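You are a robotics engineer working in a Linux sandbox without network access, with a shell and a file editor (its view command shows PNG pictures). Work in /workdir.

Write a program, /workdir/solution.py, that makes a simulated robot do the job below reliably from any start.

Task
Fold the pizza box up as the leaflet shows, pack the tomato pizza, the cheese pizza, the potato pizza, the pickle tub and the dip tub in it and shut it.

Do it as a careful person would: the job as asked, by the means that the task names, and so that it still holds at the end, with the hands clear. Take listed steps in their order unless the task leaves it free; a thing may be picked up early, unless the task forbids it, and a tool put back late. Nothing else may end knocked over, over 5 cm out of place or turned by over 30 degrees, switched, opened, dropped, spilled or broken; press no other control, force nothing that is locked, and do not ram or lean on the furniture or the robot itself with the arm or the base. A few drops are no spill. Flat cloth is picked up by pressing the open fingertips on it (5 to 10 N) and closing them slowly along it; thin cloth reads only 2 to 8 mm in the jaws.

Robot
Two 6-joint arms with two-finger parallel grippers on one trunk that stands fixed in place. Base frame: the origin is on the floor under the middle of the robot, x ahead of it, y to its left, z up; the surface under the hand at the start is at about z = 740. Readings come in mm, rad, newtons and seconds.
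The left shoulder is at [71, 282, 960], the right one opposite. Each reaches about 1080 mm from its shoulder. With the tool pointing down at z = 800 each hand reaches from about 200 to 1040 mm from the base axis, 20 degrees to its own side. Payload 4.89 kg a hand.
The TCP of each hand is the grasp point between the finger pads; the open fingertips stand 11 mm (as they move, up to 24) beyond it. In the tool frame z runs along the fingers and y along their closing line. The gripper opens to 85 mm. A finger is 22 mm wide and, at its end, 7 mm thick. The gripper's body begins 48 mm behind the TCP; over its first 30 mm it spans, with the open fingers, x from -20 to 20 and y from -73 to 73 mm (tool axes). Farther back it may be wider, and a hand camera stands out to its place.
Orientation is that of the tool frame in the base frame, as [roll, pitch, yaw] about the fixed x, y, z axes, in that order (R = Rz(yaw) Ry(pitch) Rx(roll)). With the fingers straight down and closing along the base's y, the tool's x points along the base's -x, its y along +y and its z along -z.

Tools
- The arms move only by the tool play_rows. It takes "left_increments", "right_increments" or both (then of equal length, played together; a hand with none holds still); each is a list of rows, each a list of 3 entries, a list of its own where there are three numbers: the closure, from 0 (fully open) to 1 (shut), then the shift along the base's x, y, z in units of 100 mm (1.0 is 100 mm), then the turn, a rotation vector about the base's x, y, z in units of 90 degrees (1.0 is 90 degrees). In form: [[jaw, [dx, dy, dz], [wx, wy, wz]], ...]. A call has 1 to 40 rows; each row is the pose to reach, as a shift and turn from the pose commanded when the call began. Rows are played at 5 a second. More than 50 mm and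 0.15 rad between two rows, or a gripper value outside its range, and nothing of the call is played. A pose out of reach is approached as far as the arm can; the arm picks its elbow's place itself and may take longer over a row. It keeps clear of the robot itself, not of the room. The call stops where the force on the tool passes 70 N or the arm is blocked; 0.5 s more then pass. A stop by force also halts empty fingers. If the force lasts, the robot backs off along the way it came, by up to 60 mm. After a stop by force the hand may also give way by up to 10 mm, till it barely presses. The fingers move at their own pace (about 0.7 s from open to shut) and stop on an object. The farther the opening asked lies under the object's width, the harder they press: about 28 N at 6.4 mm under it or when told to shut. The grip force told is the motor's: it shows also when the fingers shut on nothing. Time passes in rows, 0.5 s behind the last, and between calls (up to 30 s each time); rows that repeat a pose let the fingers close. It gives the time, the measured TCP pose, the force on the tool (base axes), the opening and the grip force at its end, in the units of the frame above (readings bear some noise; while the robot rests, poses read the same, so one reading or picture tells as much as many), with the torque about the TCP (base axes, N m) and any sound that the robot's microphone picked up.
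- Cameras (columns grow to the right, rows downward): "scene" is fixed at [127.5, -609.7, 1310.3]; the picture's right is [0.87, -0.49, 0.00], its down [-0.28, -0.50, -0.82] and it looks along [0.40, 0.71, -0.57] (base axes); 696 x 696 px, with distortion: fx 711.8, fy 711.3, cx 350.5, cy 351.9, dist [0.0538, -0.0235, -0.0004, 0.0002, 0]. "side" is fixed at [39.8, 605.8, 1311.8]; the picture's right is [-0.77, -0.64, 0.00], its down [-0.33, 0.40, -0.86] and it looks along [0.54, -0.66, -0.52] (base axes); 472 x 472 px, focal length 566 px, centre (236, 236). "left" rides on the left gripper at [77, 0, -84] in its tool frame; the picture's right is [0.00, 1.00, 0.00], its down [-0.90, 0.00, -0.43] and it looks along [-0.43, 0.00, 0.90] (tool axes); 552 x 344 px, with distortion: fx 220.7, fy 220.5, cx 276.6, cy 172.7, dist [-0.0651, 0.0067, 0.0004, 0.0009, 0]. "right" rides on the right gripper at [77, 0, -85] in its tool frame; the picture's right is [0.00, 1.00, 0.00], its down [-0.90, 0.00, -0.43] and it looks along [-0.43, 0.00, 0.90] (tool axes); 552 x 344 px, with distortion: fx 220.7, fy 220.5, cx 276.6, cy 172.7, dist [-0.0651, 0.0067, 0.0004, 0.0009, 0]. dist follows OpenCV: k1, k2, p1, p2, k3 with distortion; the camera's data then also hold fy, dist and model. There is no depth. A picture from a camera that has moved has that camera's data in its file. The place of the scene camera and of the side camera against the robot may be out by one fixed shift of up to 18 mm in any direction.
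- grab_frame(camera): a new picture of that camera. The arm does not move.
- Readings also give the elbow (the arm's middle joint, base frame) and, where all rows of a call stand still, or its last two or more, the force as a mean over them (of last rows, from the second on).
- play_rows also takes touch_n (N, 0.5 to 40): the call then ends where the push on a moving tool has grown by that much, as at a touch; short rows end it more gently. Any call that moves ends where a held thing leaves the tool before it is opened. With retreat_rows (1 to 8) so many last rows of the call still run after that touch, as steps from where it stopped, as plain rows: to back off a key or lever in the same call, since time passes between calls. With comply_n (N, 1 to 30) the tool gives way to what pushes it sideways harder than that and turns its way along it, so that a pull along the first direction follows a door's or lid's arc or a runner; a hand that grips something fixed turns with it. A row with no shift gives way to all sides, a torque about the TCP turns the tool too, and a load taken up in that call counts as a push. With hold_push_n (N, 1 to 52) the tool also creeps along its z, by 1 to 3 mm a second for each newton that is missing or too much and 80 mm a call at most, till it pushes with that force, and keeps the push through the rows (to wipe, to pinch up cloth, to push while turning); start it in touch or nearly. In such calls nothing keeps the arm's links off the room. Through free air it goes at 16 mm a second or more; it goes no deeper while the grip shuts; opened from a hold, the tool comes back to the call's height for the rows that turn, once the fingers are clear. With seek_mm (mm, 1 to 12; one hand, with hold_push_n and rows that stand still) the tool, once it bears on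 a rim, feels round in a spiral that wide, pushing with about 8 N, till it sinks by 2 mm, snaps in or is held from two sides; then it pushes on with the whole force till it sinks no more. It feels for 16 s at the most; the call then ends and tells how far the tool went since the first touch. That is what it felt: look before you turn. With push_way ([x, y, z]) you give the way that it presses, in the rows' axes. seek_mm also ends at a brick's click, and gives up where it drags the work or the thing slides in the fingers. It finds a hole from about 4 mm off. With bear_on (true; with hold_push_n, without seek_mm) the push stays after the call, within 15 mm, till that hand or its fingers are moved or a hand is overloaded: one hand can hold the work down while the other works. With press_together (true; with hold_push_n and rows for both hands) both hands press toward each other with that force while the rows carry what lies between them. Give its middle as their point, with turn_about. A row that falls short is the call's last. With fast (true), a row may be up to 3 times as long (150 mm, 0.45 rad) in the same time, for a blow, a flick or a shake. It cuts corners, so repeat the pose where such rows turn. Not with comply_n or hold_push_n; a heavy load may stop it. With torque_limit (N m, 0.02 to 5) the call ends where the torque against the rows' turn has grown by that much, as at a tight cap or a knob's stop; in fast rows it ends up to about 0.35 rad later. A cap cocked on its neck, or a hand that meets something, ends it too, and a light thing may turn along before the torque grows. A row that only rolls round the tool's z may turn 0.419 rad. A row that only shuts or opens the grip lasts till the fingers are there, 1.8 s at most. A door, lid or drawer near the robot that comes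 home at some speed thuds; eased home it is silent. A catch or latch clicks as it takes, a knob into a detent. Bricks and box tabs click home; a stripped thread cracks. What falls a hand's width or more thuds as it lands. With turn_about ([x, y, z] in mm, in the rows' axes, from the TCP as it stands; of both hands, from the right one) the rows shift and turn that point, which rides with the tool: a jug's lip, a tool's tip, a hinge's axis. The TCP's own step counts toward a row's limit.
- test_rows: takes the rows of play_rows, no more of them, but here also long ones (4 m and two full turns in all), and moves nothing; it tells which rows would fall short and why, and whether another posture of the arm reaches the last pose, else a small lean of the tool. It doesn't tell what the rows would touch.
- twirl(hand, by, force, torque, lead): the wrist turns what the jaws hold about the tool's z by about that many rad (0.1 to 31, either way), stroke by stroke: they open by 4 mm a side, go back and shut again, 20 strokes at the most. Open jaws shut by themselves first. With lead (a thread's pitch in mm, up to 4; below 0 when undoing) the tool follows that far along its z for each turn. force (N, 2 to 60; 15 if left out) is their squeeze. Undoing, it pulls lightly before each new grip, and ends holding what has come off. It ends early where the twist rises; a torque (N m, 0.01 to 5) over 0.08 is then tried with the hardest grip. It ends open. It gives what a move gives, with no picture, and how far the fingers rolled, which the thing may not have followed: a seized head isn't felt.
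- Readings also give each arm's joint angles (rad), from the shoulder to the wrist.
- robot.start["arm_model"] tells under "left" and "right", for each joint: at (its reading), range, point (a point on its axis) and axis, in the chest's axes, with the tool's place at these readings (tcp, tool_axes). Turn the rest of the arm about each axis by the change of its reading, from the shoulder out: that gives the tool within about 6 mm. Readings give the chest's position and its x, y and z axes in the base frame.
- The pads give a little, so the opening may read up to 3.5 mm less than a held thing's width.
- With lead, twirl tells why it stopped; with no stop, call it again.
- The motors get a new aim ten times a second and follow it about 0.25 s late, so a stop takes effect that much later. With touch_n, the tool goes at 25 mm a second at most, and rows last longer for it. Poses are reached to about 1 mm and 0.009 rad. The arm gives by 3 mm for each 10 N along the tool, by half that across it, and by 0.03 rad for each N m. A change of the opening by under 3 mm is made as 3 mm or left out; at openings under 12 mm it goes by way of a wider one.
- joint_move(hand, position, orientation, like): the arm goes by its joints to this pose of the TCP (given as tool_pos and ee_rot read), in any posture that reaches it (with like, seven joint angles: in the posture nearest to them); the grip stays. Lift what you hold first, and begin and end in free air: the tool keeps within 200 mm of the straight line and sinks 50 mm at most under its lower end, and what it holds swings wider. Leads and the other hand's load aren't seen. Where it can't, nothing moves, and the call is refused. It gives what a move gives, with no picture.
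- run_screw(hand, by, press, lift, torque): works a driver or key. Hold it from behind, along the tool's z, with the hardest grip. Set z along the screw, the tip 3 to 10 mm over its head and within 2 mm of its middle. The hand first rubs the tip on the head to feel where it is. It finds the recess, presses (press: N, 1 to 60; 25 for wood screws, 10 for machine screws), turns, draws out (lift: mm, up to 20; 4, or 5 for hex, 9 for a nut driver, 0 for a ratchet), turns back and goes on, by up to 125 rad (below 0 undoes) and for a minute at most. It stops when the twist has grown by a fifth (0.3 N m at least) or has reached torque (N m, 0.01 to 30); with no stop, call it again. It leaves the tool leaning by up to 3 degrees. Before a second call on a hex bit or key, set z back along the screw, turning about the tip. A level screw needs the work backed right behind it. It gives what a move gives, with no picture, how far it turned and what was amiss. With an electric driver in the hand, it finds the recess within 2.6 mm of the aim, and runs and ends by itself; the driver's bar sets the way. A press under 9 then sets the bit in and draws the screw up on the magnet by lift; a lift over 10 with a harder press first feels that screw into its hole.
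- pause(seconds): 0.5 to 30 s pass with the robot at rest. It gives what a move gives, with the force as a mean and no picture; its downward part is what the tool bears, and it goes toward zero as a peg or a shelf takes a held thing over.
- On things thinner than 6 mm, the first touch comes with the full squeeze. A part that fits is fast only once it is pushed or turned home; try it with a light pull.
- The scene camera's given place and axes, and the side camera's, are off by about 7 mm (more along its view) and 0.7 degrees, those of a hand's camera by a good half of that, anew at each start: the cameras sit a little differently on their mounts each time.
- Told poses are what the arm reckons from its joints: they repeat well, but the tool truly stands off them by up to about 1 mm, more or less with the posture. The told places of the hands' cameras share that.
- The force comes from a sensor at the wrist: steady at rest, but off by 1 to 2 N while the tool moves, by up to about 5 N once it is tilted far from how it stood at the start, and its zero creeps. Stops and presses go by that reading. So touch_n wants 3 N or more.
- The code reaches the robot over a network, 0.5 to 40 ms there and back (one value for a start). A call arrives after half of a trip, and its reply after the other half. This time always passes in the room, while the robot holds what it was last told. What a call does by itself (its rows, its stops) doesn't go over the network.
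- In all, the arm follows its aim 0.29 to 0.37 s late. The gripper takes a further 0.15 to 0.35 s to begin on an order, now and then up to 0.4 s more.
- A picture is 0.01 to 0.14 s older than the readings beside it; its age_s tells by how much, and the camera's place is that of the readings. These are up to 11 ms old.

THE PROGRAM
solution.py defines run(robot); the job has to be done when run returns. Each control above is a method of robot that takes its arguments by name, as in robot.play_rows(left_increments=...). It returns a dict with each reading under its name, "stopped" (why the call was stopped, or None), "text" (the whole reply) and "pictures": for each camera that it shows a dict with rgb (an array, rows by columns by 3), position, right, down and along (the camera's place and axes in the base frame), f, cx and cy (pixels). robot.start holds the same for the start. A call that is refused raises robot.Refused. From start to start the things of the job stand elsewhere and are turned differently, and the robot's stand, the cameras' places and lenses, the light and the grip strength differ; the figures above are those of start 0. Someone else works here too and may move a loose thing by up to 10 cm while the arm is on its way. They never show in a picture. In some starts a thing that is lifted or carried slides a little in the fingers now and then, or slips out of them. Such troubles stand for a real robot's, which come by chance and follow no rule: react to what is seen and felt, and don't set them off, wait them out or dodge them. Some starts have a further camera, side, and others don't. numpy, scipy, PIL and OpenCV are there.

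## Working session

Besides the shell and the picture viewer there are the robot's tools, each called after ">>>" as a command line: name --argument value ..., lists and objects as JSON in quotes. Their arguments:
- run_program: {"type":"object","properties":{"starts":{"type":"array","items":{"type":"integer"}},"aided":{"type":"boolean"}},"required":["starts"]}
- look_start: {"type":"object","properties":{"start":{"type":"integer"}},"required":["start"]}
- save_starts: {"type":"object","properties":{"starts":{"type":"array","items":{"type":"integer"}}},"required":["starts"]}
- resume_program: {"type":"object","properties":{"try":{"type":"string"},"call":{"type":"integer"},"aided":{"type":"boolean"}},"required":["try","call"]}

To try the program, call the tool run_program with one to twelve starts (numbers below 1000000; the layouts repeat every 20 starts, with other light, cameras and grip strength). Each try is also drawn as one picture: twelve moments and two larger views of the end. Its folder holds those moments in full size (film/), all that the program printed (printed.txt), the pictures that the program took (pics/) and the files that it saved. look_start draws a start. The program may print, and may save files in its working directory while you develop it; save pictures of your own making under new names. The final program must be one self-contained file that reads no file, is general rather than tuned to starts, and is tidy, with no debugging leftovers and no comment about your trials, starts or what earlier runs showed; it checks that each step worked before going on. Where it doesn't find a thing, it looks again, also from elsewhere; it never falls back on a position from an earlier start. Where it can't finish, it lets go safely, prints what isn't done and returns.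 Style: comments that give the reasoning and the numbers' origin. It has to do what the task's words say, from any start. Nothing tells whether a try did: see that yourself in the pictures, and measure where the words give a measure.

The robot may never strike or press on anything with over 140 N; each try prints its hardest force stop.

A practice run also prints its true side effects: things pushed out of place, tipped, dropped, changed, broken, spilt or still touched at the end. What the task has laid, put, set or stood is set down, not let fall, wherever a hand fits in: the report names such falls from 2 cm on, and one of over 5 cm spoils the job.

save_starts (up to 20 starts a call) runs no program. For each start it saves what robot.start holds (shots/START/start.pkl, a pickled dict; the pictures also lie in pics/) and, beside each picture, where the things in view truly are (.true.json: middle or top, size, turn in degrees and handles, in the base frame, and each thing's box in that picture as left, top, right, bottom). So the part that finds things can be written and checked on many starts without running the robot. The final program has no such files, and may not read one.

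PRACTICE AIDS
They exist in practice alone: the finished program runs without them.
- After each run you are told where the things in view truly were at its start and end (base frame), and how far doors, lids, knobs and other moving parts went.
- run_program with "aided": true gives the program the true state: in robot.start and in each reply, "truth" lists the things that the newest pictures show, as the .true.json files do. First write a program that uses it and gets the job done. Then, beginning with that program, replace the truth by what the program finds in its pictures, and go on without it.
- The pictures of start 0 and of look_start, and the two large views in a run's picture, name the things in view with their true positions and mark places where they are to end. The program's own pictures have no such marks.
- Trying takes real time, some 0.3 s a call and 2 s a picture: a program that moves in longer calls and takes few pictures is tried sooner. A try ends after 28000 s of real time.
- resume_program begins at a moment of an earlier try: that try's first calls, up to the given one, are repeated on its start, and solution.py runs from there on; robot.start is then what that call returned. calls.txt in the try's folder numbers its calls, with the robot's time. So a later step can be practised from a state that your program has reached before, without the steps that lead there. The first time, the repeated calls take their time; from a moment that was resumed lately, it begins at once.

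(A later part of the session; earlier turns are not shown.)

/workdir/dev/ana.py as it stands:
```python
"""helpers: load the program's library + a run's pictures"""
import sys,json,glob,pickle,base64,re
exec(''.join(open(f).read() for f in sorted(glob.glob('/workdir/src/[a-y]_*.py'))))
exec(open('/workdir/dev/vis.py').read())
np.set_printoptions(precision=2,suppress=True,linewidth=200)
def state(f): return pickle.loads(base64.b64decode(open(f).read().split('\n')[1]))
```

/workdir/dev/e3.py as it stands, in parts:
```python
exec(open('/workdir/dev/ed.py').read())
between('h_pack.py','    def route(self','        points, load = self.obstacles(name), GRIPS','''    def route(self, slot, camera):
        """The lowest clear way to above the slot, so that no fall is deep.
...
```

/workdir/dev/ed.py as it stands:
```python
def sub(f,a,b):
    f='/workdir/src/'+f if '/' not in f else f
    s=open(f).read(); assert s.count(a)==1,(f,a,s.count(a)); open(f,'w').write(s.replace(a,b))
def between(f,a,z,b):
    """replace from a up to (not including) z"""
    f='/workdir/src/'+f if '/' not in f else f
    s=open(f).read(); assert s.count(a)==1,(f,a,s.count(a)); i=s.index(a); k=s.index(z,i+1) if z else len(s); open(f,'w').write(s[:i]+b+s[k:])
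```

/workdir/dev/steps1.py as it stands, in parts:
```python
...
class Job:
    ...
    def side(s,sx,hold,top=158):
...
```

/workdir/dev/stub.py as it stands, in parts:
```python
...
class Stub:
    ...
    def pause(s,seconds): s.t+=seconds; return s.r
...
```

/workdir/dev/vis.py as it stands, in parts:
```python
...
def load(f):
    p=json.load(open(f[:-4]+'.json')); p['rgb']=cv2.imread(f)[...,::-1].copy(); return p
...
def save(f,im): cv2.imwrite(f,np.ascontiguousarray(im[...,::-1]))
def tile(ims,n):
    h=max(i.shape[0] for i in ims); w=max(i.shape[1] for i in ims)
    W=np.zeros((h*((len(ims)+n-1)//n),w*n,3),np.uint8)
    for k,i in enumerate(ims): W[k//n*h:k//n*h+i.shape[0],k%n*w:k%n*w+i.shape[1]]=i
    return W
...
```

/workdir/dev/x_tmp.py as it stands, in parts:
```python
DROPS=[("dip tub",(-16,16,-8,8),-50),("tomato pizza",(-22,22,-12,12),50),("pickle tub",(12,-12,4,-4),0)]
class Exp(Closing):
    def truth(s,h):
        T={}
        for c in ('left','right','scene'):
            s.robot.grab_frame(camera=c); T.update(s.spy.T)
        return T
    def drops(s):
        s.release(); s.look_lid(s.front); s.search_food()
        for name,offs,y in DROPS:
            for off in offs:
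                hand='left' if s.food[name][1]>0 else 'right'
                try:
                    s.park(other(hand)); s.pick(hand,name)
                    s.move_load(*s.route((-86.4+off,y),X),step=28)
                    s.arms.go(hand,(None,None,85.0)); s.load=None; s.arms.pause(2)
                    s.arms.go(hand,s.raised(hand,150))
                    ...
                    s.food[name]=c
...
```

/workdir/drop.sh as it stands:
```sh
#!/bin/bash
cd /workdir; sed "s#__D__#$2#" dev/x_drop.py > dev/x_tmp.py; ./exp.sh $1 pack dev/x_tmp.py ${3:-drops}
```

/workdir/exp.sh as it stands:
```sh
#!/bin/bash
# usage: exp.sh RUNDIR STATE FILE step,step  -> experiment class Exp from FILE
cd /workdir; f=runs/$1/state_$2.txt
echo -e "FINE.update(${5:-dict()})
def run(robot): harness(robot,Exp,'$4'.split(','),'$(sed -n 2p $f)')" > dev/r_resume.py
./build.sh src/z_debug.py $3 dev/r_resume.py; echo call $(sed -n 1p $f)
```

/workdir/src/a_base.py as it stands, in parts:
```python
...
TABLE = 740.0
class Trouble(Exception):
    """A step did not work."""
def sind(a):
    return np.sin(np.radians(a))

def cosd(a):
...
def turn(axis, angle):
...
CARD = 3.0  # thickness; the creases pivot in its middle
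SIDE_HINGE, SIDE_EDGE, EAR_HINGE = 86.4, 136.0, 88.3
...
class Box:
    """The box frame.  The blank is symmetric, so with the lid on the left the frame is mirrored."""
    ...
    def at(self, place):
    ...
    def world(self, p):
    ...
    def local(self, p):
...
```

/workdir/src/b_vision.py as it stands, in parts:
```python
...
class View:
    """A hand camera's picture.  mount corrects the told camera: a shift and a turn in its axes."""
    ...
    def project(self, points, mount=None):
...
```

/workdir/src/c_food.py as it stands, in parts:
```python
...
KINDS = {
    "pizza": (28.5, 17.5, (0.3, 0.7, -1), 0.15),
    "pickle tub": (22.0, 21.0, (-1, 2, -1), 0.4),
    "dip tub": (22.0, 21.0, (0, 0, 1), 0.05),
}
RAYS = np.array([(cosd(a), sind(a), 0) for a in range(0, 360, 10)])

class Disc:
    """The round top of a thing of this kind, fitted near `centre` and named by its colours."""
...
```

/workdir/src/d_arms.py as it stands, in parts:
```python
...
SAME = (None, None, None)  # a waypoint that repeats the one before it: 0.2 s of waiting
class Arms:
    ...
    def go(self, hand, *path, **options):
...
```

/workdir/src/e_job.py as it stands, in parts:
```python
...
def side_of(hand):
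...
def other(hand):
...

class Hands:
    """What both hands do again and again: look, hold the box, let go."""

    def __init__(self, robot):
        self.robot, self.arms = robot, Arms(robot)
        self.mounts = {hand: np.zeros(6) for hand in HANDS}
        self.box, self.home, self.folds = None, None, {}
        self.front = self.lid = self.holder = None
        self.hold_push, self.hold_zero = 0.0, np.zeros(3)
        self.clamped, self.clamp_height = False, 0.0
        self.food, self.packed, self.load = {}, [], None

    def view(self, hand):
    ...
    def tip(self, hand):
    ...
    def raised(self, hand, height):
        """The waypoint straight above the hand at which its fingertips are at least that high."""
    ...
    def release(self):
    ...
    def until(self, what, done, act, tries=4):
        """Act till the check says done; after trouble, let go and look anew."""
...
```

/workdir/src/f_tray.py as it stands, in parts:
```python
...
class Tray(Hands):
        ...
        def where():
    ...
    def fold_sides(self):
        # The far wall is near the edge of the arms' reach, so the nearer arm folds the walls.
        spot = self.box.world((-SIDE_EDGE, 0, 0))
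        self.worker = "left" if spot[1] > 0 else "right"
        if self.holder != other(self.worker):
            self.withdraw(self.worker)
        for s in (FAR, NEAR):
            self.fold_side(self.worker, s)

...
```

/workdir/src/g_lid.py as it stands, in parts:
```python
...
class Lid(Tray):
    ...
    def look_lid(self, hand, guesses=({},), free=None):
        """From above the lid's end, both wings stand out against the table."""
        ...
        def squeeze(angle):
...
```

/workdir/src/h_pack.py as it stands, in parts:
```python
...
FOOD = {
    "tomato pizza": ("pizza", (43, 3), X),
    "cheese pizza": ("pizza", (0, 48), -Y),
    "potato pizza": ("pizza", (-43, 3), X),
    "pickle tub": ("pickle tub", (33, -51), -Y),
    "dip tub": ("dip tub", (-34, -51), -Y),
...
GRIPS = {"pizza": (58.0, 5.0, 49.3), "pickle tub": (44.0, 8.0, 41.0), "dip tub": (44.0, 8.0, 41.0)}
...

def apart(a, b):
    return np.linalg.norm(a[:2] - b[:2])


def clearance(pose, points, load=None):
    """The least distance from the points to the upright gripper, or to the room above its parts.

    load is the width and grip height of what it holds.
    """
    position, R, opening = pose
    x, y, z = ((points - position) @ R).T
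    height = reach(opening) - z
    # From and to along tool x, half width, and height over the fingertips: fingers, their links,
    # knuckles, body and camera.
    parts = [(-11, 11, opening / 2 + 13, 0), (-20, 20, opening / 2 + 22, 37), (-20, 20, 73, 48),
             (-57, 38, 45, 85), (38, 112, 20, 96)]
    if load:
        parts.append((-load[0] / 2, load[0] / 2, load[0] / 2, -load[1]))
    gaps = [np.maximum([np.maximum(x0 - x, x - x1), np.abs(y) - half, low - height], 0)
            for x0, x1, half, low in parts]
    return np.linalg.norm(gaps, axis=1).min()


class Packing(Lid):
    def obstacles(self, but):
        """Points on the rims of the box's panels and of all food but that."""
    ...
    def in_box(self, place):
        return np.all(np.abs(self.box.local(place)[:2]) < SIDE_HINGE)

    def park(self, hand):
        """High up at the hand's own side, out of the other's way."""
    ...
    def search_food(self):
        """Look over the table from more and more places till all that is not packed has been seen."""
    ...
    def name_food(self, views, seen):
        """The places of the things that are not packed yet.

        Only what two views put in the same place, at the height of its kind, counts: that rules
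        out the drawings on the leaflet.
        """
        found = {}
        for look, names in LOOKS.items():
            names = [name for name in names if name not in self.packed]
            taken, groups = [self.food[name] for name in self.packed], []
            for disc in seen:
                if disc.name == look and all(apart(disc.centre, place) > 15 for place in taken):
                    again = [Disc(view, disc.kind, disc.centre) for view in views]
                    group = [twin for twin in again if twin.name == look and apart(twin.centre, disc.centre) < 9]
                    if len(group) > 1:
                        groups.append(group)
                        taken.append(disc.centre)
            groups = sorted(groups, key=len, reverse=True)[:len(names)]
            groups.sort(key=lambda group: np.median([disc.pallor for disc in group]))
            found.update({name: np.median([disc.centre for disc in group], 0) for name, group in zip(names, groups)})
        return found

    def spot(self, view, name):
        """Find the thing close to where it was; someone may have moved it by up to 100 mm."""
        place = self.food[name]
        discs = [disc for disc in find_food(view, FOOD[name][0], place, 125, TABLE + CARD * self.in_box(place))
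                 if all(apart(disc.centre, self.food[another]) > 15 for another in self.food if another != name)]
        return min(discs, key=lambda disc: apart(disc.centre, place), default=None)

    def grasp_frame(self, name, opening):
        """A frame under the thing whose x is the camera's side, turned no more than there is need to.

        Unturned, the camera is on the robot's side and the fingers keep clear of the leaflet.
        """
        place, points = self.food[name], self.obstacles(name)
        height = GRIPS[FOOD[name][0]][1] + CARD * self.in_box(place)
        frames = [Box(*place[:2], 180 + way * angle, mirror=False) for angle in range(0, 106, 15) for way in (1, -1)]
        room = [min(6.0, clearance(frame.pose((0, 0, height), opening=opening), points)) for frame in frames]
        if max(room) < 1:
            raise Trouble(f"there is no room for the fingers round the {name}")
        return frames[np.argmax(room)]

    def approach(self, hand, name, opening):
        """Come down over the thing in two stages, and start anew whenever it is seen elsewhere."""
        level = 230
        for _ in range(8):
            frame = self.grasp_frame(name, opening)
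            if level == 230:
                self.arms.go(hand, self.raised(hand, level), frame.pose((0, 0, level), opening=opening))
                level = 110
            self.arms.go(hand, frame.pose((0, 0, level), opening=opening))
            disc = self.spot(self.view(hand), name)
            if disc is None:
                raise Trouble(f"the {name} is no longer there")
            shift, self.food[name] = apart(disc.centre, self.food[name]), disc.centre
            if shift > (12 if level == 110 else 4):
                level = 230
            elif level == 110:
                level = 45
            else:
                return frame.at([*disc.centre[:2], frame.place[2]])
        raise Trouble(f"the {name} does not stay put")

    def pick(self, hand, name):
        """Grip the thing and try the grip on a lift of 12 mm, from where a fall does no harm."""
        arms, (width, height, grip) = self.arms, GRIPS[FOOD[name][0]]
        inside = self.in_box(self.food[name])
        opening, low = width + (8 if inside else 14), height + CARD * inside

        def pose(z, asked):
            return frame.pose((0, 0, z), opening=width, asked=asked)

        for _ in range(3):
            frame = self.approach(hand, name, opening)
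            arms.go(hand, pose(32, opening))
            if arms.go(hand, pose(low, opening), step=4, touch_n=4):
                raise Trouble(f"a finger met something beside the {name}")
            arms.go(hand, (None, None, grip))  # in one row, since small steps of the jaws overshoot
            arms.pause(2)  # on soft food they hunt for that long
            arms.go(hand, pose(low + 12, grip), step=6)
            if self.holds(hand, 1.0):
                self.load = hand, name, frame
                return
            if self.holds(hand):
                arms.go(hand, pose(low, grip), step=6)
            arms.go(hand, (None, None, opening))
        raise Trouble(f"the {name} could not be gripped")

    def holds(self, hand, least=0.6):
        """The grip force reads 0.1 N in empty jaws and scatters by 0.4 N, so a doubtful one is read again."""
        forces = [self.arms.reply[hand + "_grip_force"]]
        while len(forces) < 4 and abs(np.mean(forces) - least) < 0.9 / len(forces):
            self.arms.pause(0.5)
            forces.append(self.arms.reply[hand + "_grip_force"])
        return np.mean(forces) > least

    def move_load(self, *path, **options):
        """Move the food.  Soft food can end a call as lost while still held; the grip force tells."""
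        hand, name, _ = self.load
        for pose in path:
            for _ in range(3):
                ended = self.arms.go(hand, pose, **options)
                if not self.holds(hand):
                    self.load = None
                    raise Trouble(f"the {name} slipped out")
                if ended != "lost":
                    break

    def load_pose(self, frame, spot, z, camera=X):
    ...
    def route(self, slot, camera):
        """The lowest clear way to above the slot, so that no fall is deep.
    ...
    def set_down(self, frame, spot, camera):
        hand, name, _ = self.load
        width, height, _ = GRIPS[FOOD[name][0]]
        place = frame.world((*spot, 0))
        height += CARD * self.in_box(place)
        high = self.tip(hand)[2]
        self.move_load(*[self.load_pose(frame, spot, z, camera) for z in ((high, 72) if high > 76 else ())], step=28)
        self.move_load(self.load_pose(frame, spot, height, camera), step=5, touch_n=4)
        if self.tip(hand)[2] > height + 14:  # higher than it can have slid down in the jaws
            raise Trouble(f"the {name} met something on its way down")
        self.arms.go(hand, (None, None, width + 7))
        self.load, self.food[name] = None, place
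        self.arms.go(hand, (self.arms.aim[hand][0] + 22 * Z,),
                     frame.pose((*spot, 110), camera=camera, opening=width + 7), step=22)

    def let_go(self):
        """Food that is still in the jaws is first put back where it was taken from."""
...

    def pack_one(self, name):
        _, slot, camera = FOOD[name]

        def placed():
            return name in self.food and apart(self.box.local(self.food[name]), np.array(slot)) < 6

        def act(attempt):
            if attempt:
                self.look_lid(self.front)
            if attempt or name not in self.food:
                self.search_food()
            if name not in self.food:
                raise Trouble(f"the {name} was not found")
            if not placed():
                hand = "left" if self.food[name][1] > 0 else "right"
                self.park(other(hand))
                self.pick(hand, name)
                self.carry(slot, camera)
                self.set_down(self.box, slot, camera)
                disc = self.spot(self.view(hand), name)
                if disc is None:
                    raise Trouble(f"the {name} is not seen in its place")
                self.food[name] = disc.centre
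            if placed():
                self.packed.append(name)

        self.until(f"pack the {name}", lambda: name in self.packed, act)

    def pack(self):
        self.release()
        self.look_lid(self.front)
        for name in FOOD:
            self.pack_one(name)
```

View /workdir/runs/074_start99/film.png

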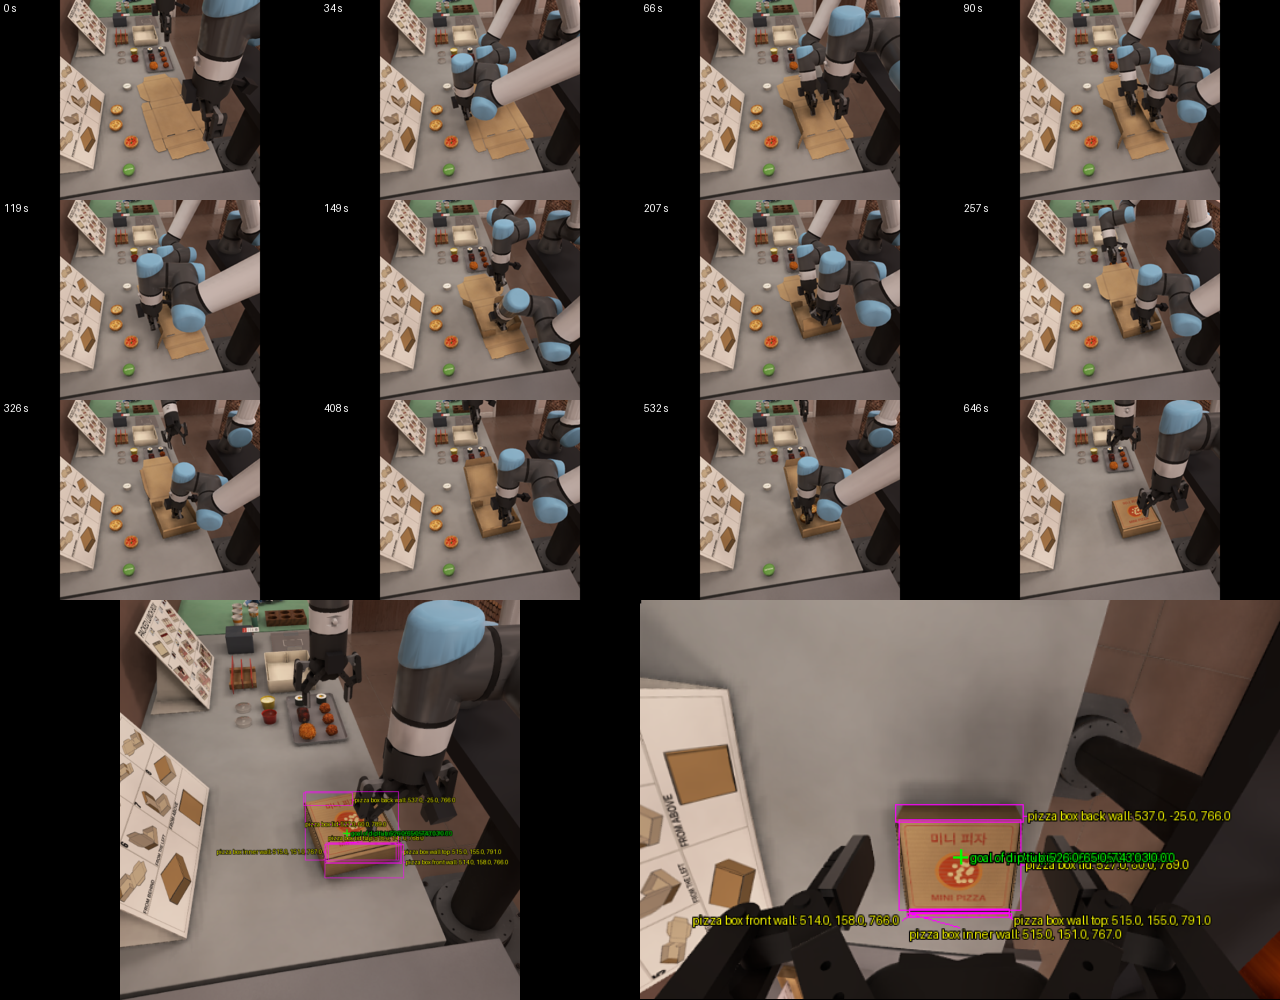

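```bash
cd /workdir; python - <<'E'
exec(open('/workdir/dev/ana.py').read())
for R in sorted(glob.glob('runs/07[124]_*')):
    s=int(R.split('start')[1])%20
    T={t['name']:np.array(t['centre']) for f in glob.glob('shots/%d/pics/*.true.json'%s) for t in json.load(open(f))['things'] if 'centre' in t}
    out=[]; last={n:T[n] for n in FOOD if n in T}; prev=None; done=set()
    for l in open(R+'/log.txt'):
        m=re.match(r'(\d+) \d+ SPOT (\w+ \w+) .* true \[(.*?)\]',l)
        if m:
            c=np.array(m.group(3).split(),float); n=m.group(2)
            if c[2]<752 and n in last and apart(c,last[n])>5: out.append('%s %.0f@%s'%(n[:3],apart(c,last[n]),m.group(1)))
            last[n]=c
        m=re.match(r'(\d+) \d+ SEE \[(.*?)\]',l)
        if m:
            p=np.array(m.group(2).split(),float)
            if prev is not None and apart(p,prev)>9: out.append('box %.0f@%s'%(apart(p,prev),m.group(1)))
            prev=p
    if out: print(R[5:],out)
E
grep -c "" /dev/null; for r in runs/07[124]_*; do echo -n "$(grep -c ' start_fold .*touch' $r/log.txt)/$(grep -c 'crimp_wing' $r/log.txt)/$(grep -c ' seat_tabs' $r/log.txt)/$(grep -c 'SEE' $r/log.txt) "; done
```

```text
071_start20 ['box 25@146', 'box 27@214']
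071_start64 ['dip 178@329']
072_start80 ['box 26@145', 'box 25@213']
072_start81 ['che 62@246']
072_start85 ['che 40@274']
072_start89 ['che 68@258']
072_start91 ['tom 31@215', 'tom 42@218']
074_start100 ['box 24@141', 'box 26@209']
074_start94 ['pic 37@276', 'pic 53@279']
074_start96 ['che 54@228']
074_start99 ['pot 37@276']
0
5/16/3/30 6/16/3/29 5/16/3/29 6/16/3/29 6/16/3/29 6/16/3/29 8/16/3/30 6/16/3/32 6/16/3/29 6/16/3/30 6/16/3/30 6/16/3/29 6/16/3/29 6/16/3/31 6/16/3/30 6/16/3/29 8/16/3/31 6/16/3/30 6/16/3/30 5/16/3/29 6/16/3/29 6/16/3/29 6/16/3/29 6/16/3/29 6/16/3/29 6/16/3/29 6/16/3/29 6/16/3/29 5/16/3/29 6/16/3/29 7/16/3/30 5/16/3/30 
```

```bash
cd /workdir
cat > dev/x_drop.py <<'E'
DROPS=__D__
class Exp(Closing):
    def drop(s,name,off,y,moving):
        hand='left' if s.food[name][1]>0 else 'right'
        s.park(other(hand)); s.pick(hand,name)
        if moving:
            s.move_load(*s.route((-150,y),X),step=28)
            xs=np.arange(-86.4+off-25-28*2,60,28)
            s.arms.go(hand,*[(*s.load_pose(s.box,(x,y),72)[:2],GRIPS[FOOD[name][0]][2] if k<1 else 85.0) for k,x in enumerate(xs[:6])],step=45)
        else:
            s.move_load(*s.route((-86.4+off,y),X),step=28); s.arms.go(hand,(None,None,85.0))
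        s.load=None; s.arms.pause(2); s.arms.go(hand,s.raised(hand,200))
        return hand
    def drops(s):
        s.release(); s.look_lid(s.front); s.search_food(); out=[]
        for name,off,y,moving in DROPS:
            try:
                hand=s.drop(name,off,y,moving); vs=[]; T={}
                for dx,cam in ((55,Y),(-55,Y),(0,X),(-55,-Y),(55,-Y)):
                    s.arms.go(hand,s.box.pose((-86+dx,y,200),camera=cam,opening=85.0)); vs.append(s.view(hand)); T.update(s.spy.T)
                s.arms.go(hand,s.box.pose((-86,y,230),opening=85.0))
                t=T.get(name); c=np.array(t['centre']); print(name,off,y,'->',np.round(s.box.local(c)),'tilt',t.get('tilt'))
                s.food[name]=c; out.append((name,c,t.get('tilt'),[v.__dict__ for v in vs],s.box.world((-86,y,0)),dict(s.food)))
            except Trouble as e: print(name,off,e); s.let_go()
        pickle.dump(out,open('drops.pkl','wb'))
E
./drop.sh 072_start86 '[("pickle tub",-14,-55,0),("dip tub",14,-48,0),("cheese pizza",-20,45,0),("potato pizza",18,35,0),("tomato pizza",-8,-12,0)]'
```

```text
1808 solution.py
call 207
```

>>> resume_program --try "072_start86" --call 207 --aided true

```text
start 86: the program ran to its end; ended at 635 s after 147 calls; force stops 0; side effects: pz tomato was dropped, not set down; pz potato was dropped, not set down; pz pickle was dropped, not set down; pz dip was dropped, not set down; tomato pizza was let fall 6 cm into its place; cheese pizza was let fall 4 cm into its place; picture: runs/075_start86/film.png
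truly, at the start (base frame, mm): pizza box middle [509.0, 21.0, 741.0], turned -170.0 degrees; tomato pizza middle [765.0, 108.0, 750.0], turned 124.0 degrees; pizza box inside top [510.0, 20.0, 743.0], turned -170.0 degrees; cheese pizza middle [728.0, -128.0, 750.0], turned 83.0 degrees; potato pizza middle [749.0, -264.0, 750.0], turned 123.0 degrees; pickle tub middle [718.0, -27.0, 750.0], turned 129.0 degrees; dip tub middle [611.0, -398.0, 750.0], turned 17.0 degrees; pizza box left front ear middle [599.0, 156.0, 741.0], turned to -0.0 degrees (shut 90.0, open 0.0); pizza box wall top middle [485.0, 163.0, 741.0], turned to -0.0 degrees (shut 90.0, open 0.0); pizza box front wall middle [490.0, 136.0, 741.0], turned to -0.0 degrees (shut 90.0, open 0.0); pizza box inner wall middle [480.0, 190.0, 741.0], turned to 0.0 degrees (shut 90.0, open 0.0); pizza box left side middle [619.0, 40.0, 741.0], turned to 0.0 degrees (shut 90.0, open 0.0); pizza box lid flap middle [565.0, -308.0, 741.0], turned to 0.0 degrees (shut 90.0, open 0.0); pizza box right lid wing middle [448.0, -223.0, 741.0], turned to 0.0 degrees (shut 90.0, open 0.0); pizza box lid middle [548.0, -203.0, 741.0], turned to 0.0 degrees (shut 90.0, open 0.0); small croquette middle [520.0, -515.0, 759.0], turned -90.0 degrees
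truly, at the end (base frame, mm): pizza box middle [506.0, 20.0, 741.0], turned -170.0 degrees; tomato pizza middle [645.0, 56.0, 750.0], turned 66.0 degrees; pizza box inside top [506.0, 18.0, 743.0], turned -170.0 degrees; cheese pizza middle [622.0, -5.0, 766.0], turned 108.0 degrees; potato pizza middle [573.0, -4.0, 769.0], turned 121.0 degrees; pickle tub middle [604.0, 98.0, 760.0], turned 104.0 degrees; dip tub middle [529.0, 72.0, 753.0], turned -177.0 degrees; pizza box left side middle [591.0, 34.0, 766.0], turned to 90.1 degrees (shut 90.0, open 0.0); pizza box wall top middle [492.0, 107.0, 791.0], turned to 87.4 degrees (shut 90.0, open 0.0); pizza box lid flap middle [552.0, -252.0, 885.0], turned to 56.1 degrees (shut 90.0, open 0.0); pizza box left back ear middle [579.0, -59.0, 766.0], turned to 85.7 degrees (shut 90.0, open 0.0); pizza box inner wall middle [492.0, 103.0, 767.0], turned to 91.7 degrees (shut 90.0, open 0.0); pizza box front wall middle [491.0, 111.0, 766.0], turned to 89.4 degrees (shut 90.0, open 0.0); pizza box left lid wing middle [618.0, -161.0, 834.0], turned to 94.5 degrees (shut 90.0, open 0.0); pizza box back wall middle [525.0, -91.0, 754.0], turned to 31.7 degrees (shut 90.0, open 0.0); pizza box right side middle [421.0, 6.0, 766.0], turned to 89.9 degrees (shut 90.0, open 0.0)
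truly, parts that move: pizza box left front ear turns from 90 (shut) to 0 (open) degrees: -0 at the start, -0 to 89.6 on the way, 89.6 at the end; pizza box wall top turns from 90 (shut) to 0 (open) degrees: -0 at the start, -0 to 88.3 on the way, 87.4 at the end; pizza box front wall turns from 90 (shut) to 0 (open) degrees: -0 at the start, -0 to 89.8 on the way, 89.4 at the end; pizza box inner wall turns from 90 (shut) to 0 (open) degrees: 0 at the start, 0 to 92.2 on the way, 91.7 at the end; pizza box left side turns from 90 (shut) to 0 (open) degrees: 0 at the start, 0 to 90.1 on the way, 90.1 at the end; pizza box lid flap turns from 90 (shut) to 0 (open) degrees: 0 at the start, 0 to 56.1 on the way, 56.1 at the end; pizza box right lid wing turns from 90 (shut) to 0 (open) degrees: 0 at the start, 0 to 93.7 on the way, 93.7 at the end; pizza box lid turns from 90 (shut) to 0 (open) degrees: 0 at the start, 0 to 2.8 on the way, 2.7 at the end
pickle tub -14 -55 -> [-110.  -59.   20.] tilt 78
dip tub 14 -48 -> [-31. -46.  13.] tilt 180
cheese pizza -20 45 -> [-110.   45.   26.] tilt 56
potato pizza 18 35 -> [-62.  36.  29.] tilt 55
tomato pizza -8 -12 -> [-143.  -11.   10.] tilt 180
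ALL DONE 354 calls
```

```bash
cd /workdir; cat > dev/e4.py <<'E'
exec(open('/workdir/dev/ed.py').read())
s=open('/workdir/src/c_food.py').read()
if 'def find_fallen' in s: s=s[:s.index('\n\ndef find_fallen')]
s+='''

def find_fallen(views, kind, around, floor_at, others):
    """The middle, tilt and heading of a thing that fell near `around`, however it came to lie.

    Its outline is that of two rims, and the lower of them touches the floor.  The pose that counts
    is the one with the most of the thing's colour just inside that outline and the least outside.
    """
    radius, _, mix, least = KINDS[kind]
    rims = np.r_[RAYS[::3] * FOOT[kind] - 10 * Z, RAYS[::3] * radius + 10 * Z]
    ways = RAYS[::3, :2]
    smooth = [cv2.GaussianBlur(view.rgb, (0, 0), 1.0) for view in views]
    levels = [np.float32(np.where(rgb.max(-1) > 0.7 * view.black, np.log(rgb + 6) @ mix, np.nan))
              for view, rgb in zip(views, smooth)]

    def best_place(tilt, heading, centre, span, probe):
        shape = rims @ (turn(Z, heading) @ turn(Y, tilt)).T
        steps = np.arange(-span, span + 1e-6, 1.5 * probe)
        places = np.stack(np.meshgrid(centre[0] + steps, centre[1] + steps, [0.0]), -1).reshape(-1, 3)
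        places[:, 2] = floor_at(places) - shape[:, 2].min()
        score = -9.0 * sum(np.linalg.norm(places[:, :2] - place[:2], axis=1) < 30 for place in others)
        for view, level in zip(views, levels):
            pixels = view.project(places[:, None] + shape)
            outline = np.take_along_axis(pixels, np.argmax(pixels @ ways.T, 1)[..., None], 1)
            inside, outside = (cv2.remap(level, np.float32(outline + side * probe * ways), None,
                                         cv2.INTER_LINEAR, borderValue=np.nan) for side in (-1, 1))
            score = score + np.nansum(np.clip((inside - outside) / (2 * least), -1, 1), 1) / len(ways) / len(views)
        return score.max(), tilt, heading, places[score.argmax()]

    poses = [best_place(tilt, heading, around, 130, 4)
             for tilt in (0, 50, 78, 130, 180) for heading in range(0, 360, 30 if tilt % 180 else 360)]
    for keep, spread, probe in ((12, 12, 2.5), (6, 6, 1.8)):
        poses = [max((best_place(tilt + spread * a, heading + spread * b, place, 3 * probe, probe)
                      for a in (-1, 0, 1) for b in (-1, 0, 1)), key=lambda pose: pose[0])
                 for _, tilt, heading, place in sorted(poses, key=lambda pose: -pose[0])[:keep]]
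    return sorted(poses, key=lambda pose: -pose[0])
'''
if 'FOOT =' not in s: s=s.replace('RAYS = np.array','FOOT = {"pizza": 27.0, "pickle tub": 18.0, "dip tub": 18.0}  # the radius it stands on\nRAYS = np.array')
open('/workdir/src/c_food.py','w').write(s)
E
python dev/e4.py; cat > dev/t_fall.py <<'E'
exec(open('/workdir/dev/ana.py').read())
import time
ims=[]
for R in sys.argv[1:]:
  d=state('runs/072_start86/state_pack.txt'); box=Box(*d['box'][0])
  for name,c,tilt,vd,around,food in pickle.load(open('runs/%s/drops.pkl'%R,'rb')):
    vs=[]
    for x in vd: v=View.__new__(View); v.__dict__=x; vs.append(v)
    kind=FOOD[name][0]; t=time.time()
    P=find_fallen(vs,kind,around,lambda p: TABLE+CARD*np.all(np.abs(box.local(p)[:,:2])<SIDE_HINGE,1),[p for n,p in food.items() if n!=name])
    print(name,tilt,'%.1fs'%(time.time()-t),' | '.join('%.2f t%d h%d e%.1f'%(p[0],p[1],p[2]%360,np.linalg.norm(p[3]-c)) for p in P[:6]))
    _,tl,hd,pl=P[0]; sh=np.r_[RAYS*FOOT[kind]-10*Z,RAYS*KINDS[kind][0]+10*Z]@(turn(Z,hd)@turn(Y,tl)).T+pl
    for v in vs:
        x,y=np.int32(v.project(c)); im=np.pad(v.rgb.astype(np.uint8),((50,50),(50,50),(0,0)))[y+10:y+90,x+10:x+90]; im=cv2.resize(im,(160,160))
        for k,p in enumerate(v.project(sh)[::2]): cv2.circle(im,(int((p[0]-x+40)*2+1),int((p[1]-y+40)*2+1)),0,(0,0,255) if k>=18 else (255,0,255),-1)
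        ims.append(im)
save('pics/v.png',tile(ims,5))
E
python dev/t_fall.py 075_start86
```

```text
pickle tub 78 2.3s 0.62 t78 h12 e0.4 | 0.61 t78 h6 e2.8 | 0.58 t68 h6 e1.3 | 0.54 t68 h12 e1.3 | 0.48 t96 h186 e6.9 | 0.43 t78 h138 e2.5
dip tub 180 2.0s 1.00 t180 h0 e3.3 | 0.84 t148 h162 e10.3 | 0.84 t38 h186 e9.8 | 0.84 t32 h198 e8.9 | 0.83 t148 h156 e10.3 | 0.79 t6 h6 e2.1
cheese pizza 56 2.2s 0.86 t60 h12 e3.1 | 0.86 t68 h12 e3.8 | 0.83 t60 h12 e2.4 | 0.83 t62 h12 e2.6 | 0.80 t118 h192 e4.0 | 0.80 t118 h192 e4.0
potato pizza 55 2.4s 0.72 t60 h192 e3.2 | 0.70 t62 h192 e3.3 | 0.70 t62 h192 e3.3 | 0.69 t124 h12 e3.5 | 0.69 t124 h12 e3.5 | 0.55 t96 h0 e3.7
tomato pizza 180 2.5s 1.00 t180 h0 e1.7 | 0.95 t0 h18 e3.8 | 0.67 t148 h60 e14.1 | 0.66 t148 h48 e14.1 | 0.63 t32 h228 e14.0 | 0.63 t32 h228 e14.0
```

View /workdir/pics/v.png

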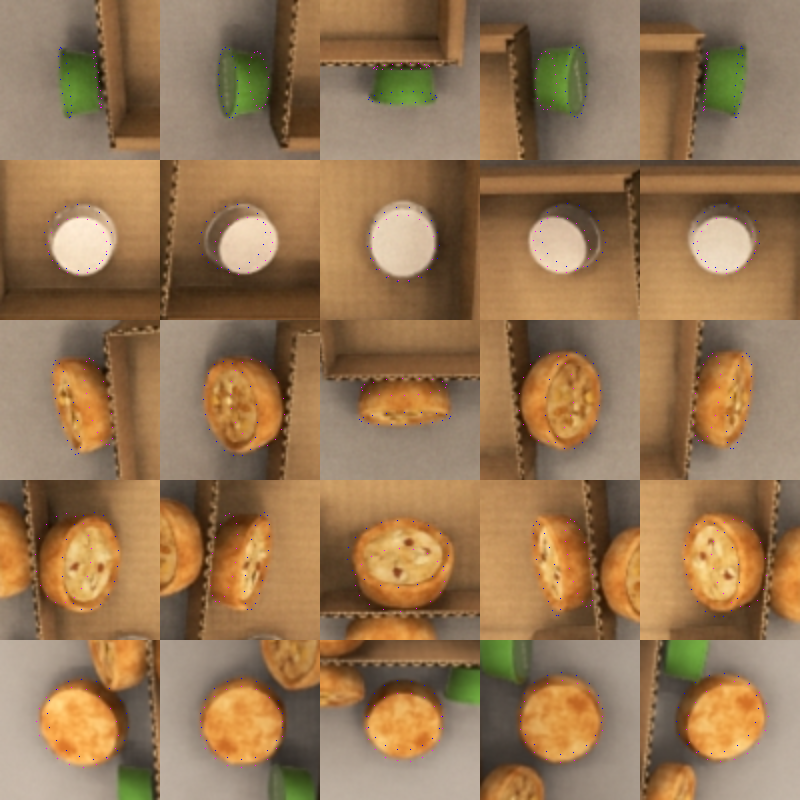

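```bash
cd /workdir; cat > dev/e5.py <<'E'
exec(open('/workdir/dev/ed.py').read())
sub('c_food.py','FOOT = {"pizza": 27.0,','FOOT = {"pizza": 25.0,')
sub('c_food.py','''    """The middle, tilt and heading of a thing that fell near `around`, however it came to lie.
''','''    """Score (1 at best), tilt, heading and middle of a thing that fell near `around`, however it lies.
''')
sub('c_food.py','((12, 12, 2.5), (6, 6, 1.8))','((12, 12, 2.5), (6, 6, 1.8), (2, 3, 1.2))')
sub('c_food.py','    return sorted(poses, key=lambda pose: -pose[0])\n','    return max(poses, key=lambda pose: pose[0])\n')
sub('e_job.py','self.food, self.packed, self.load = {}, [], None','self.food, self.fell, self.packed, self.load = {}, {}, [], None')
# naming a lone pale pizza
sub('h_pack.py','''            groups.sort(key=lambda group: np.median([disc.pallor for disc in group]))
''','''            pallors = [np.median([disc.pallor for disc in group]) for group in groups]
            # Seen alone, a pale pizza is the potato one if its pallor is over 0.07.
            if pallors and pallors[0] > (pallors[1] if len(pallors) > 1 else 0.07):
                names.reverse()
''')
sub('h_pack.py','''        return np.all(np.abs(self.box.local(place)[:2]) < SIDE_HINGE)
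''','''        return np.all(np.abs(self.box.local(place)[..., :2]) < SIDE_HINGE, -1)

    def floor(self, place):
        return CARD * self.in_box(place)
''')
sub('h_pack.py','125, TABLE + CARD * self.in_box(place))','125, TABLE + self.floor(place))')
sub('h_pack.py','height += CARD * self.in_box(place)','height += self.floor(place)')
between('h_pack.py','    def grasp_frame','    def approach','''    def grasp_frame(self, name, opening, height, yaws=YAWS):
        """A frame under the thing whose x is the camera's side, at the first yaw that leaves room."""
        points = self.obstacles(name)
        frames = [Box(*self.food[name][:2], yaw, mirror=False) for yaw in yaws]
        room = [min(6.0, clearance(frame.pose((0, 0, height), opening=opening), points)) for frame in frames]
        if max(room) < 1:
            raise Trouble(f"there is no room for the fingers round the {name}")
        return frames[np.argmax(room)]

''')
sub('h_pack.py','def approach(self, hand, name, opening):','def approach(self, hand, name, opening, height):')
sub('h_pack.py','frame = self.grasp_frame(name, opening)','frame = self.grasp_frame(name, opening, height)')
between('h_pack.py','    def pick(self','    def holds(','''    def squeeze(self, hand, name):
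        self.arms.go(hand, (None, None, GRIPS[FOOD[name][0]][2]))  # in one row: small steps overshoot
        self.arms.pause(2)  # on soft food the jaws hunt for that long

    def grip(self, hand, name, frame, opening, height):
        """Grip the thing and try the grip on a lift of 12 mm, from where a fall does no harm."""
        arms, (width, _, grip) = self.arms, GRIPS[FOOD[name][0]]

        def pose(z, asked):
            return frame.pose((0, 0, height + z), opening=width, asked=asked)

        arms.go(hand, pose(27, opening))
        if arms.go(hand, pose(0, opening), step=4, touch_n=4):
            raise Trouble(f"a finger met something beside the {name}")
        self.squeeze(hand, name)
        arms.go(hand, pose(12, grip), step=6)
        if self.holds(hand, 1.0):
            self.load = hand, name, frame
            return True
        if self.holds(hand):
            arms.go(hand, pose(0, grip), step=6)
        arms.go(hand, (None, None, opening))
        return False

    def pick(self, hand, name):
        width, height, _ = GRIPS[FOOD[name][0]]
        place = self.food[name]
        opening, height = width + (8 if self.in_box(place) else 14), height + self.floor(place)
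        for _ in range(3):
            if self.grip(hand, name, self.approach(hand, name, opening, height), opening, height):
                return
        raise Trouble(f"the {name} could not be gripped")

''')
sub('h_pack.py','''                    self.load = None
                    raise Trouble(f"the {name} slipped out")''','''                    self.load, self.fell[name] = None, self.arms.tip(hand)
                    raise Trouble(f"the {name} slipped out")''')
sub('h_pack.py','''

def apart(a, b):''','''
# Yaws of the gripper, best first: at 180 its camera is on the robot's side and it is clear of the leaflet.
YAWS = [180 + way * angle for angle in range(0, 106, 15) for way in (1, -1)]
BENCH = (0, -175)  # the blank's front end lay there, so the table is free


def nearer_hand(place):
    return "left" if place[1] > 0 else "right"


def apart(a, b):''')
sub('f_tray.py','self.worker = "left" if spot[1] > 0 else "right"','self.worker = nearer_hand(spot)')
s=open('/workdir/src/h_pack.py').read(); a=s.index('def nearer_hand'); b=s.index('def apart'); c=s.index('def clearance')
mv=s[a:c]; open('/workdir/src/h_pack.py','w').write(s[:a]+s[c:]); sub('e_job.py','class Hands:',mv+'class Hands:')
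between('h_pack.py','    def pack_one(self','    def pack(self)','''    def look_fallen(self, hand, name):
        """Look from five sides at where the thing was lost; returns its tilt, heading and middle."""
        kind, (x, y, _), views = FOOD[name][0], self.box.local(self.fell[name]), []
        for shift, camera in ((55, Y), (-55, Y), (0, X), (-55, -Y), (55, -Y)):
            spot = (np.clip(x, -90, 90) + shift, y, 210)  # clear of lid and leaflet
            self.arms.go(hand, self.raised(hand, 210), self.box.pose(spot, camera=camera, opening=85.0))
            views.append(self.view(hand))
        score, tilt, heading, middle = find_fallen(views, kind, self.fell[name], self.floor, self.food.values())
        if score < 0.45:
            raise Trouble(f"the {name} was not found")
        if abs(cosd(tilt)) > 0.9:  # it lies flat; its face tells better than its outline which way up
            top = [*middle[:2], TABLE + self.floor(middle) + KINDS[kind][1]]
            tilt = 0 if sum(Disc(view, kind, top).name is not None for view in views) > 1 else 180
        return tilt, heading, middle

    def hand_over(self):
        """Turn the load over by passing it, top first, to the other hand; both lean by 70 degrees.

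        It then sits in those jaws tilted by the remaining 40 degrees, toward the camera.
        """
        arms, (giver, name, bench) = self.arms, self.load
        taker, (width, _, grip) = other(giver), GRIPS[FOOD[name][0]]
        frame = Box(560, 0, 180, mirror=False)

        def pose(hand, lean, back, asked):
            along = np.array([0, side_of(hand) * sind(lean), -cosd(lean)])
            camera = X if hand == giver else -side_of(hand) * Y
            return frame.pose(300 * Z + (5 - back) * along, along, camera, width, asked)

        self.move_load(self.raised(giver, 230), pose(giver, 0, 0, grip), pose(giver, 70, 0, grip), step=28)
        arms.go(taker, self.raised(taker, 330), pose(taker, 70, 200, width + 20), pose(taker, 70, 45, width + 20))
        arms.go(taker, pose(taker, 70, 0, width + 20), step=8)
        self.squeeze(taker, name)
        if not self.holds(taker, 1.0):
            arms.go(taker, (None, None, width + 20), SAME, pose(taker, 70, 200, width + 20))
            raise Trouble(f"the {name} could not be handed over")
        arms.go(giver, (None, None, width + 20))
        self.load = taker, name, bench
        arms.go(giver, pose(giver, 70, 45, width + 20), pose(giver, 70, 200, width + 20), step=20)
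        self.park(giver)
        self.move_load(pose(taker, 0, 0, grip), step=28)

    def set_right(self, name):
        """A thing that fell on a wall's edge lies tipped.  Lay it flat before the box."""
        hand, (width, height, grip) = nearer_hand(self.fell[name]), GRIPS[FOOD[name][0]]
        self.park(other(hand))
        tilt, heading, self.food[name] = self.look_fallen(hand, name)
        if tilt == 0:
            return
        # The jaws take it across its level diameter, so that leaning the hand rights it.
        yaws = YAWS if tilt == 180 else [180 + (heading + 90) % 180 - 90]
        height = self.food[name][2] - TABLE - 5
        frame = self.grasp_frame(name, width + 12, height, yaws)
        self.arms.go(hand, *[frame.pose((0, 0, z), opening=width + 12) for z in (210, 80)])
        held = self.grip(hand, name, frame, width + 12, height)
        del self.food[name]
        if not held:
            raise Trouble(f"the {name} could not be gripped")
        bench = self.box.at([*self.box.world((*BENCH, 0))[:2], self.box.place[2]])
        self.load = hand, name, bench
        self.move_load(self.raised(hand, 110), step=28)
        # At a lean of 35 degrees the camera is still 30 mm over the table.  What is left of the
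        # tilt is under the 58 degrees from which a tub would fall back on its side.
        lean = 35 * np.sign(sind(2 * tilt) * cosd(heading - frame.place[2]))
        if tilt == 180:
            self.hand_over()
            hand, lean = self.load[0], 35
        along = np.array([sind(lean), 0, -cosd(lean)])
        self.move_load(self.load_pose(bench, (0, 0), max(self.tip(hand)[2], 110)),
                       bench.pose((0, 0, 45), along, X, width, grip), step=28)
        self.move_load(bench.pose((0, 0, 9), along, X, width, grip), step=4, touch_n=4)
        self.arms.go(hand, (None, None, width + 20))
        self.load, self.fell[name] = None, bench.origin
        self.arms.go(hand, self.raised(hand, 70), bench.pose((0, 0, 200), opening=85.0), step=25)

    def pack_one(self, name):
        _, slot, camera = FOOD[name]

        def placed():
            return name in self.food and apart(self.box.local(self.food[name]), np.array(slot)) < 6

        def act(attempt):
            if attempt:
                self.look_lid(self.front)
            if attempt or name not in self.food:
                self.search_food()
            if name not in self.food:
                if name not in self.fell:
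                    raise Trouble(f"the {name} was not found")
                self.set_right(name)
            if name in self.food and not placed():
                hand = nearer_hand(self.food[name])
                self.park(other(hand))
                self.pick(hand, name)
                self.carry(slot, camera)
                self.set_down(self.box, slot, camera)
                disc = self.spot(self.view(hand), name)
                if disc is None:
                    self.fell[name] = self.food[name]
                    raise Trouble(f"the {name} is not seen in its place")
                self.food[name] = disc.centre
            if placed():
                self.packed.append(name)

        self.until(f"pack the {name}", lambda: name in self.packed, act, tries=6)

''')
sub('c_food.py','places[:, 2] = floor_at(places) - shape','places[:, 2] = TABLE + floor_at(places) - shape')
sub('h_pack.py','hand, (width, height, grip) = nearer_hand(self.fell[name])','hand, (width, _, grip) = nearer_hand(self.fell[name])')
E
python dev/e5.py; cat > dev/x_drop.py <<'E'
DROPS=__D__
class Exp(Closing):
    def carry(s,slot,camera):
        hand,name,_=s.load
        if name not in DROPS: return super().carry(slot,camera)
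        off=DROPS.pop(name); y=slot[1]
        s.move_load(*s.route((-86.4+off,y),X),step=28); s.arms.go(hand,(None,None,85.0))
        s.load=None; s.fell[name]=s.box.world((-86.4+off+60,y,0)); raise Trouble('dropped on purpose')
    def look_fallen(s,hand,name):
        r=super().look_fallen(hand,name); t=s.spy.T.get(name,{}); s.L('FALLEN',name,r,'true',t.get('centre'),t.get('tilt'),s.box.local(r[2])); return r
    def pack_one(s,name):
        s.fell=getattr(s,'fell',{}); super().pack_one(name)
E
./drop.sh 072_start86 '{"tomato pizza":-8,"cheese pizza":-20,"pickle tub":-14}' pack; python - <<'E'
exec(open('/workdir/dev/ana.py').read())
for name,c,tilt,vd,around,food in pickle.load(open('runs/075_start86/drops.pkl','rb')):
    vs=[]
    for x in vd: v=View.__new__(View); v.__dict__=x; vs.append(v)
    k=FOOD[name][0]; r=find_fallen(vs,k,around,lambda p:3.0*(name[:3] in('dip','pot')),[p for n,p in food.items() if n!=name])
    print(name,tilt,np.round(r[:3],2),r[3]-c,[Disc(v,k,[*c[:2],740+KINDS[k][1]]).name for v in vs])
E
```

```text
1928 solution.py
call 207
pickle tub 78 [ 0.49 78.    9.  ] [-0.25  1.62 -0.31] [None, None, None, None, None]
dip tub 180 [  1. 177.   0.] [ 1.35 -0.88  1.14] ['dip tub', None, None, None, 'dip tub']
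cheese pizza 56 [ 0.77 65.   12.  ] [-0.32  1.93  0.88] [None, None, None, 'pale pizza', None]
potato pizza 55 [  0.57 124.     9.  ] [-0.96 -0.01  3.22] ['pale pizza', None, 'pale pizza', None, 'pale pizza']
tomato pizza 180 [  0.96 186.     9.  ] [-0.44  0.46  2.92] ['pale pizza', None, None, None, 'pale pizza']
```

>>> resume_program --try "072_start86" --call 207 --aided true

```text
start 86: the program ran to its end; ended at 1164 s after 423 calls; force stops 0; side effects: pz pickle was dropped, not set down; pickle tub was let fall 5 cm into its place; picture: runs/076_start86/film.png
truly, at the start (base frame, mm): pizza box middle [509.0, 21.0, 741.0], turned -170.0 degrees; tomato pizza middle [765.0, 108.0, 750.0], turned 124.0 degrees; pizza box inside top [510.0, 20.0, 743.0], turned -170.0 degrees; cheese pizza middle [728.0, -128.0, 750.0], turned 83.0 degrees; potato pizza middle [749.0, -264.0, 750.0], turned 123.0 degrees; pickle tub middle [718.0, -27.0, 750.0], turned 129.0 degrees; dip tub middle [611.0, -398.0, 750.0], turned 17.0 degrees; pizza box left front ear middle [599.0, 156.0, 741.0], turned to -0.0 degrees (shut 90.0, open 0.0); pizza box wall top middle [485.0, 163.0, 741.0], turned to -0.0 degrees (shut 90.0, open 0.0); pizza box front wall middle [490.0, 136.0, 741.0], turned to -0.0 degrees (shut 90.0, open 0.0); pizza box inner wall middle [480.0, 190.0, 741.0], turned to 0.0 degrees (shut 90.0, open 0.0); pizza box left side middle [619.0, 40.0, 741.0], turned to 0.0 degrees (shut 90.0, open 0.0); pizza box lid flap middle [565.0, -308.0, 741.0], turned to 0.0 degrees (shut 90.0, open 0.0); pizza box right lid wing middle [448.0, -223.0, 741.0], turned to 0.0 degrees (shut 90.0, open 0.0); pizza box lid middle [548.0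, -203.0, 741.0], turned to 0.0 degrees (shut 90.0, open 0.0); small croquette middle [520.0, -515.0, 759.0], turned -90.0 degrees
truly, at the end (base frame, mm): pizza box middle [509.0, 21.0, 741.0], turned -171.0 degrees; tomato pizza middle [465.0, 11.0, 753.0], turned -81.0 degrees; pizza box inside top [509.0, 19.0, 743.0], turned -171.0 degrees; cheese pizza middle [515.0, -28.0, 753.0], turned 29.0 degrees; potato pizza middle [550.0, 29.0, 753.0], turned 134.0 degrees; pickle tub middle [641.0, 106.0, 750.0], turned 30.0 degrees; dip tub middle [611.0, -398.0, 750.0], turned 17.0 degrees; pizza box lid flap middle [552.0, -251.0, 885.0], turned to 56.1 degrees (shut 90.0, open 0.0); pizza box lid middle [541.0, -181.0, 816.0], turned to 2.6 degrees (shut 90.0, open 0.0); pizza box left lid wing middle [620.0, -161.0, 834.0], turned to 94.5 degrees (shut 90.0, open 0.0); pizza box right lid wing middle [460.0, -186.0, 834.0], turned to 93.7 degrees (shut 90.0, open 0.0); pizza box wall top middle [495.0, 108.0, 791.0], turned to 87.4 degrees (shut 90.0, open 0.0); pizza box front wall middle [495.0, 112.0, 766.0], turned to 89.4 degrees (shut 90.0, open 0.0); pizza box inner wall middle [496.0, 105.0, 767.0], turned to 91.7 degrees (shut 90.0, open 0.0); pizza box right front ear middle [439.0, 99.0, 766.0], turned to 89.6 degrees (shut 90.0, open 0.0); small croquette middle [520.0, -515.0, 759.0], turned -90.0 degrees
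truly, parts that move: pizza box left front ear turns from 90 (shut) to 0 (open) degrees: -0 at the start, -0 to 89.6 on the way, 89.6 at the end; pizza box wall top turns from 90 (shut) to 0 (open) degrees: -0 at the start, -0 to 88.3 on the way, 87.4 at the end; pizza box front wall turns from 90 (shut) to 0 (open) degrees: -0 at the start, -0 to 89.8 on the way, 89.4 at the end; pizza box inner wall turns from 90 (shut) to 0 (open) degrees: 0 at the start, 0 to 92.2 on the way, 91.7 at the end; pizza box left side turns from 90 (shut) to 0 (open) degrees: 0 at the start, 0 to 90.1 on the way, 90.1 at the end; pizza box lid flap turns from 90 (shut) to 0 (open) degrees: 0 at the start, 0 to 56.1 on the way, 56.1 at the end; pizza box right lid wing turns from 90 (shut) to 0 (open) degrees: 0 at the start, 0 to 93.7 on the way, 93.7 at the end; pizza box lid turns from 90 (shut) to 0 (open) degrees: 0 at the start, 0 to 2.8 on the way, 2.6 at the end
While trying to pack the tomato pizza: dropped on purpose.
While trying to pack the tomato pizza: the tomato pizza is no longer there.
While trying to pack the tomato pizza: the tomato pizza is no longer there.
While trying to pack the tomato pizza: the tomato pizza slipped out.
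While trying to pack the cheese pizza: dropped on purpose.
While trying to pack the cheese pizza: a move stopped: out of reach.
While trying to pack the pickle tub: dropped on purpose.
While trying to pack the pickle tub: the pickle tub is no longer there.
While trying to pack the pickle tub: the pickle tub is no longer there.
While trying to pack the pickle tub: the pickle tub is no longer there.
While trying to pack the pickle tub: the pickle tub is no longer there.
While trying to pack the pickle tub: the pickle tub is no longer there.
FAILED in pack could not pack the pickle tub
```

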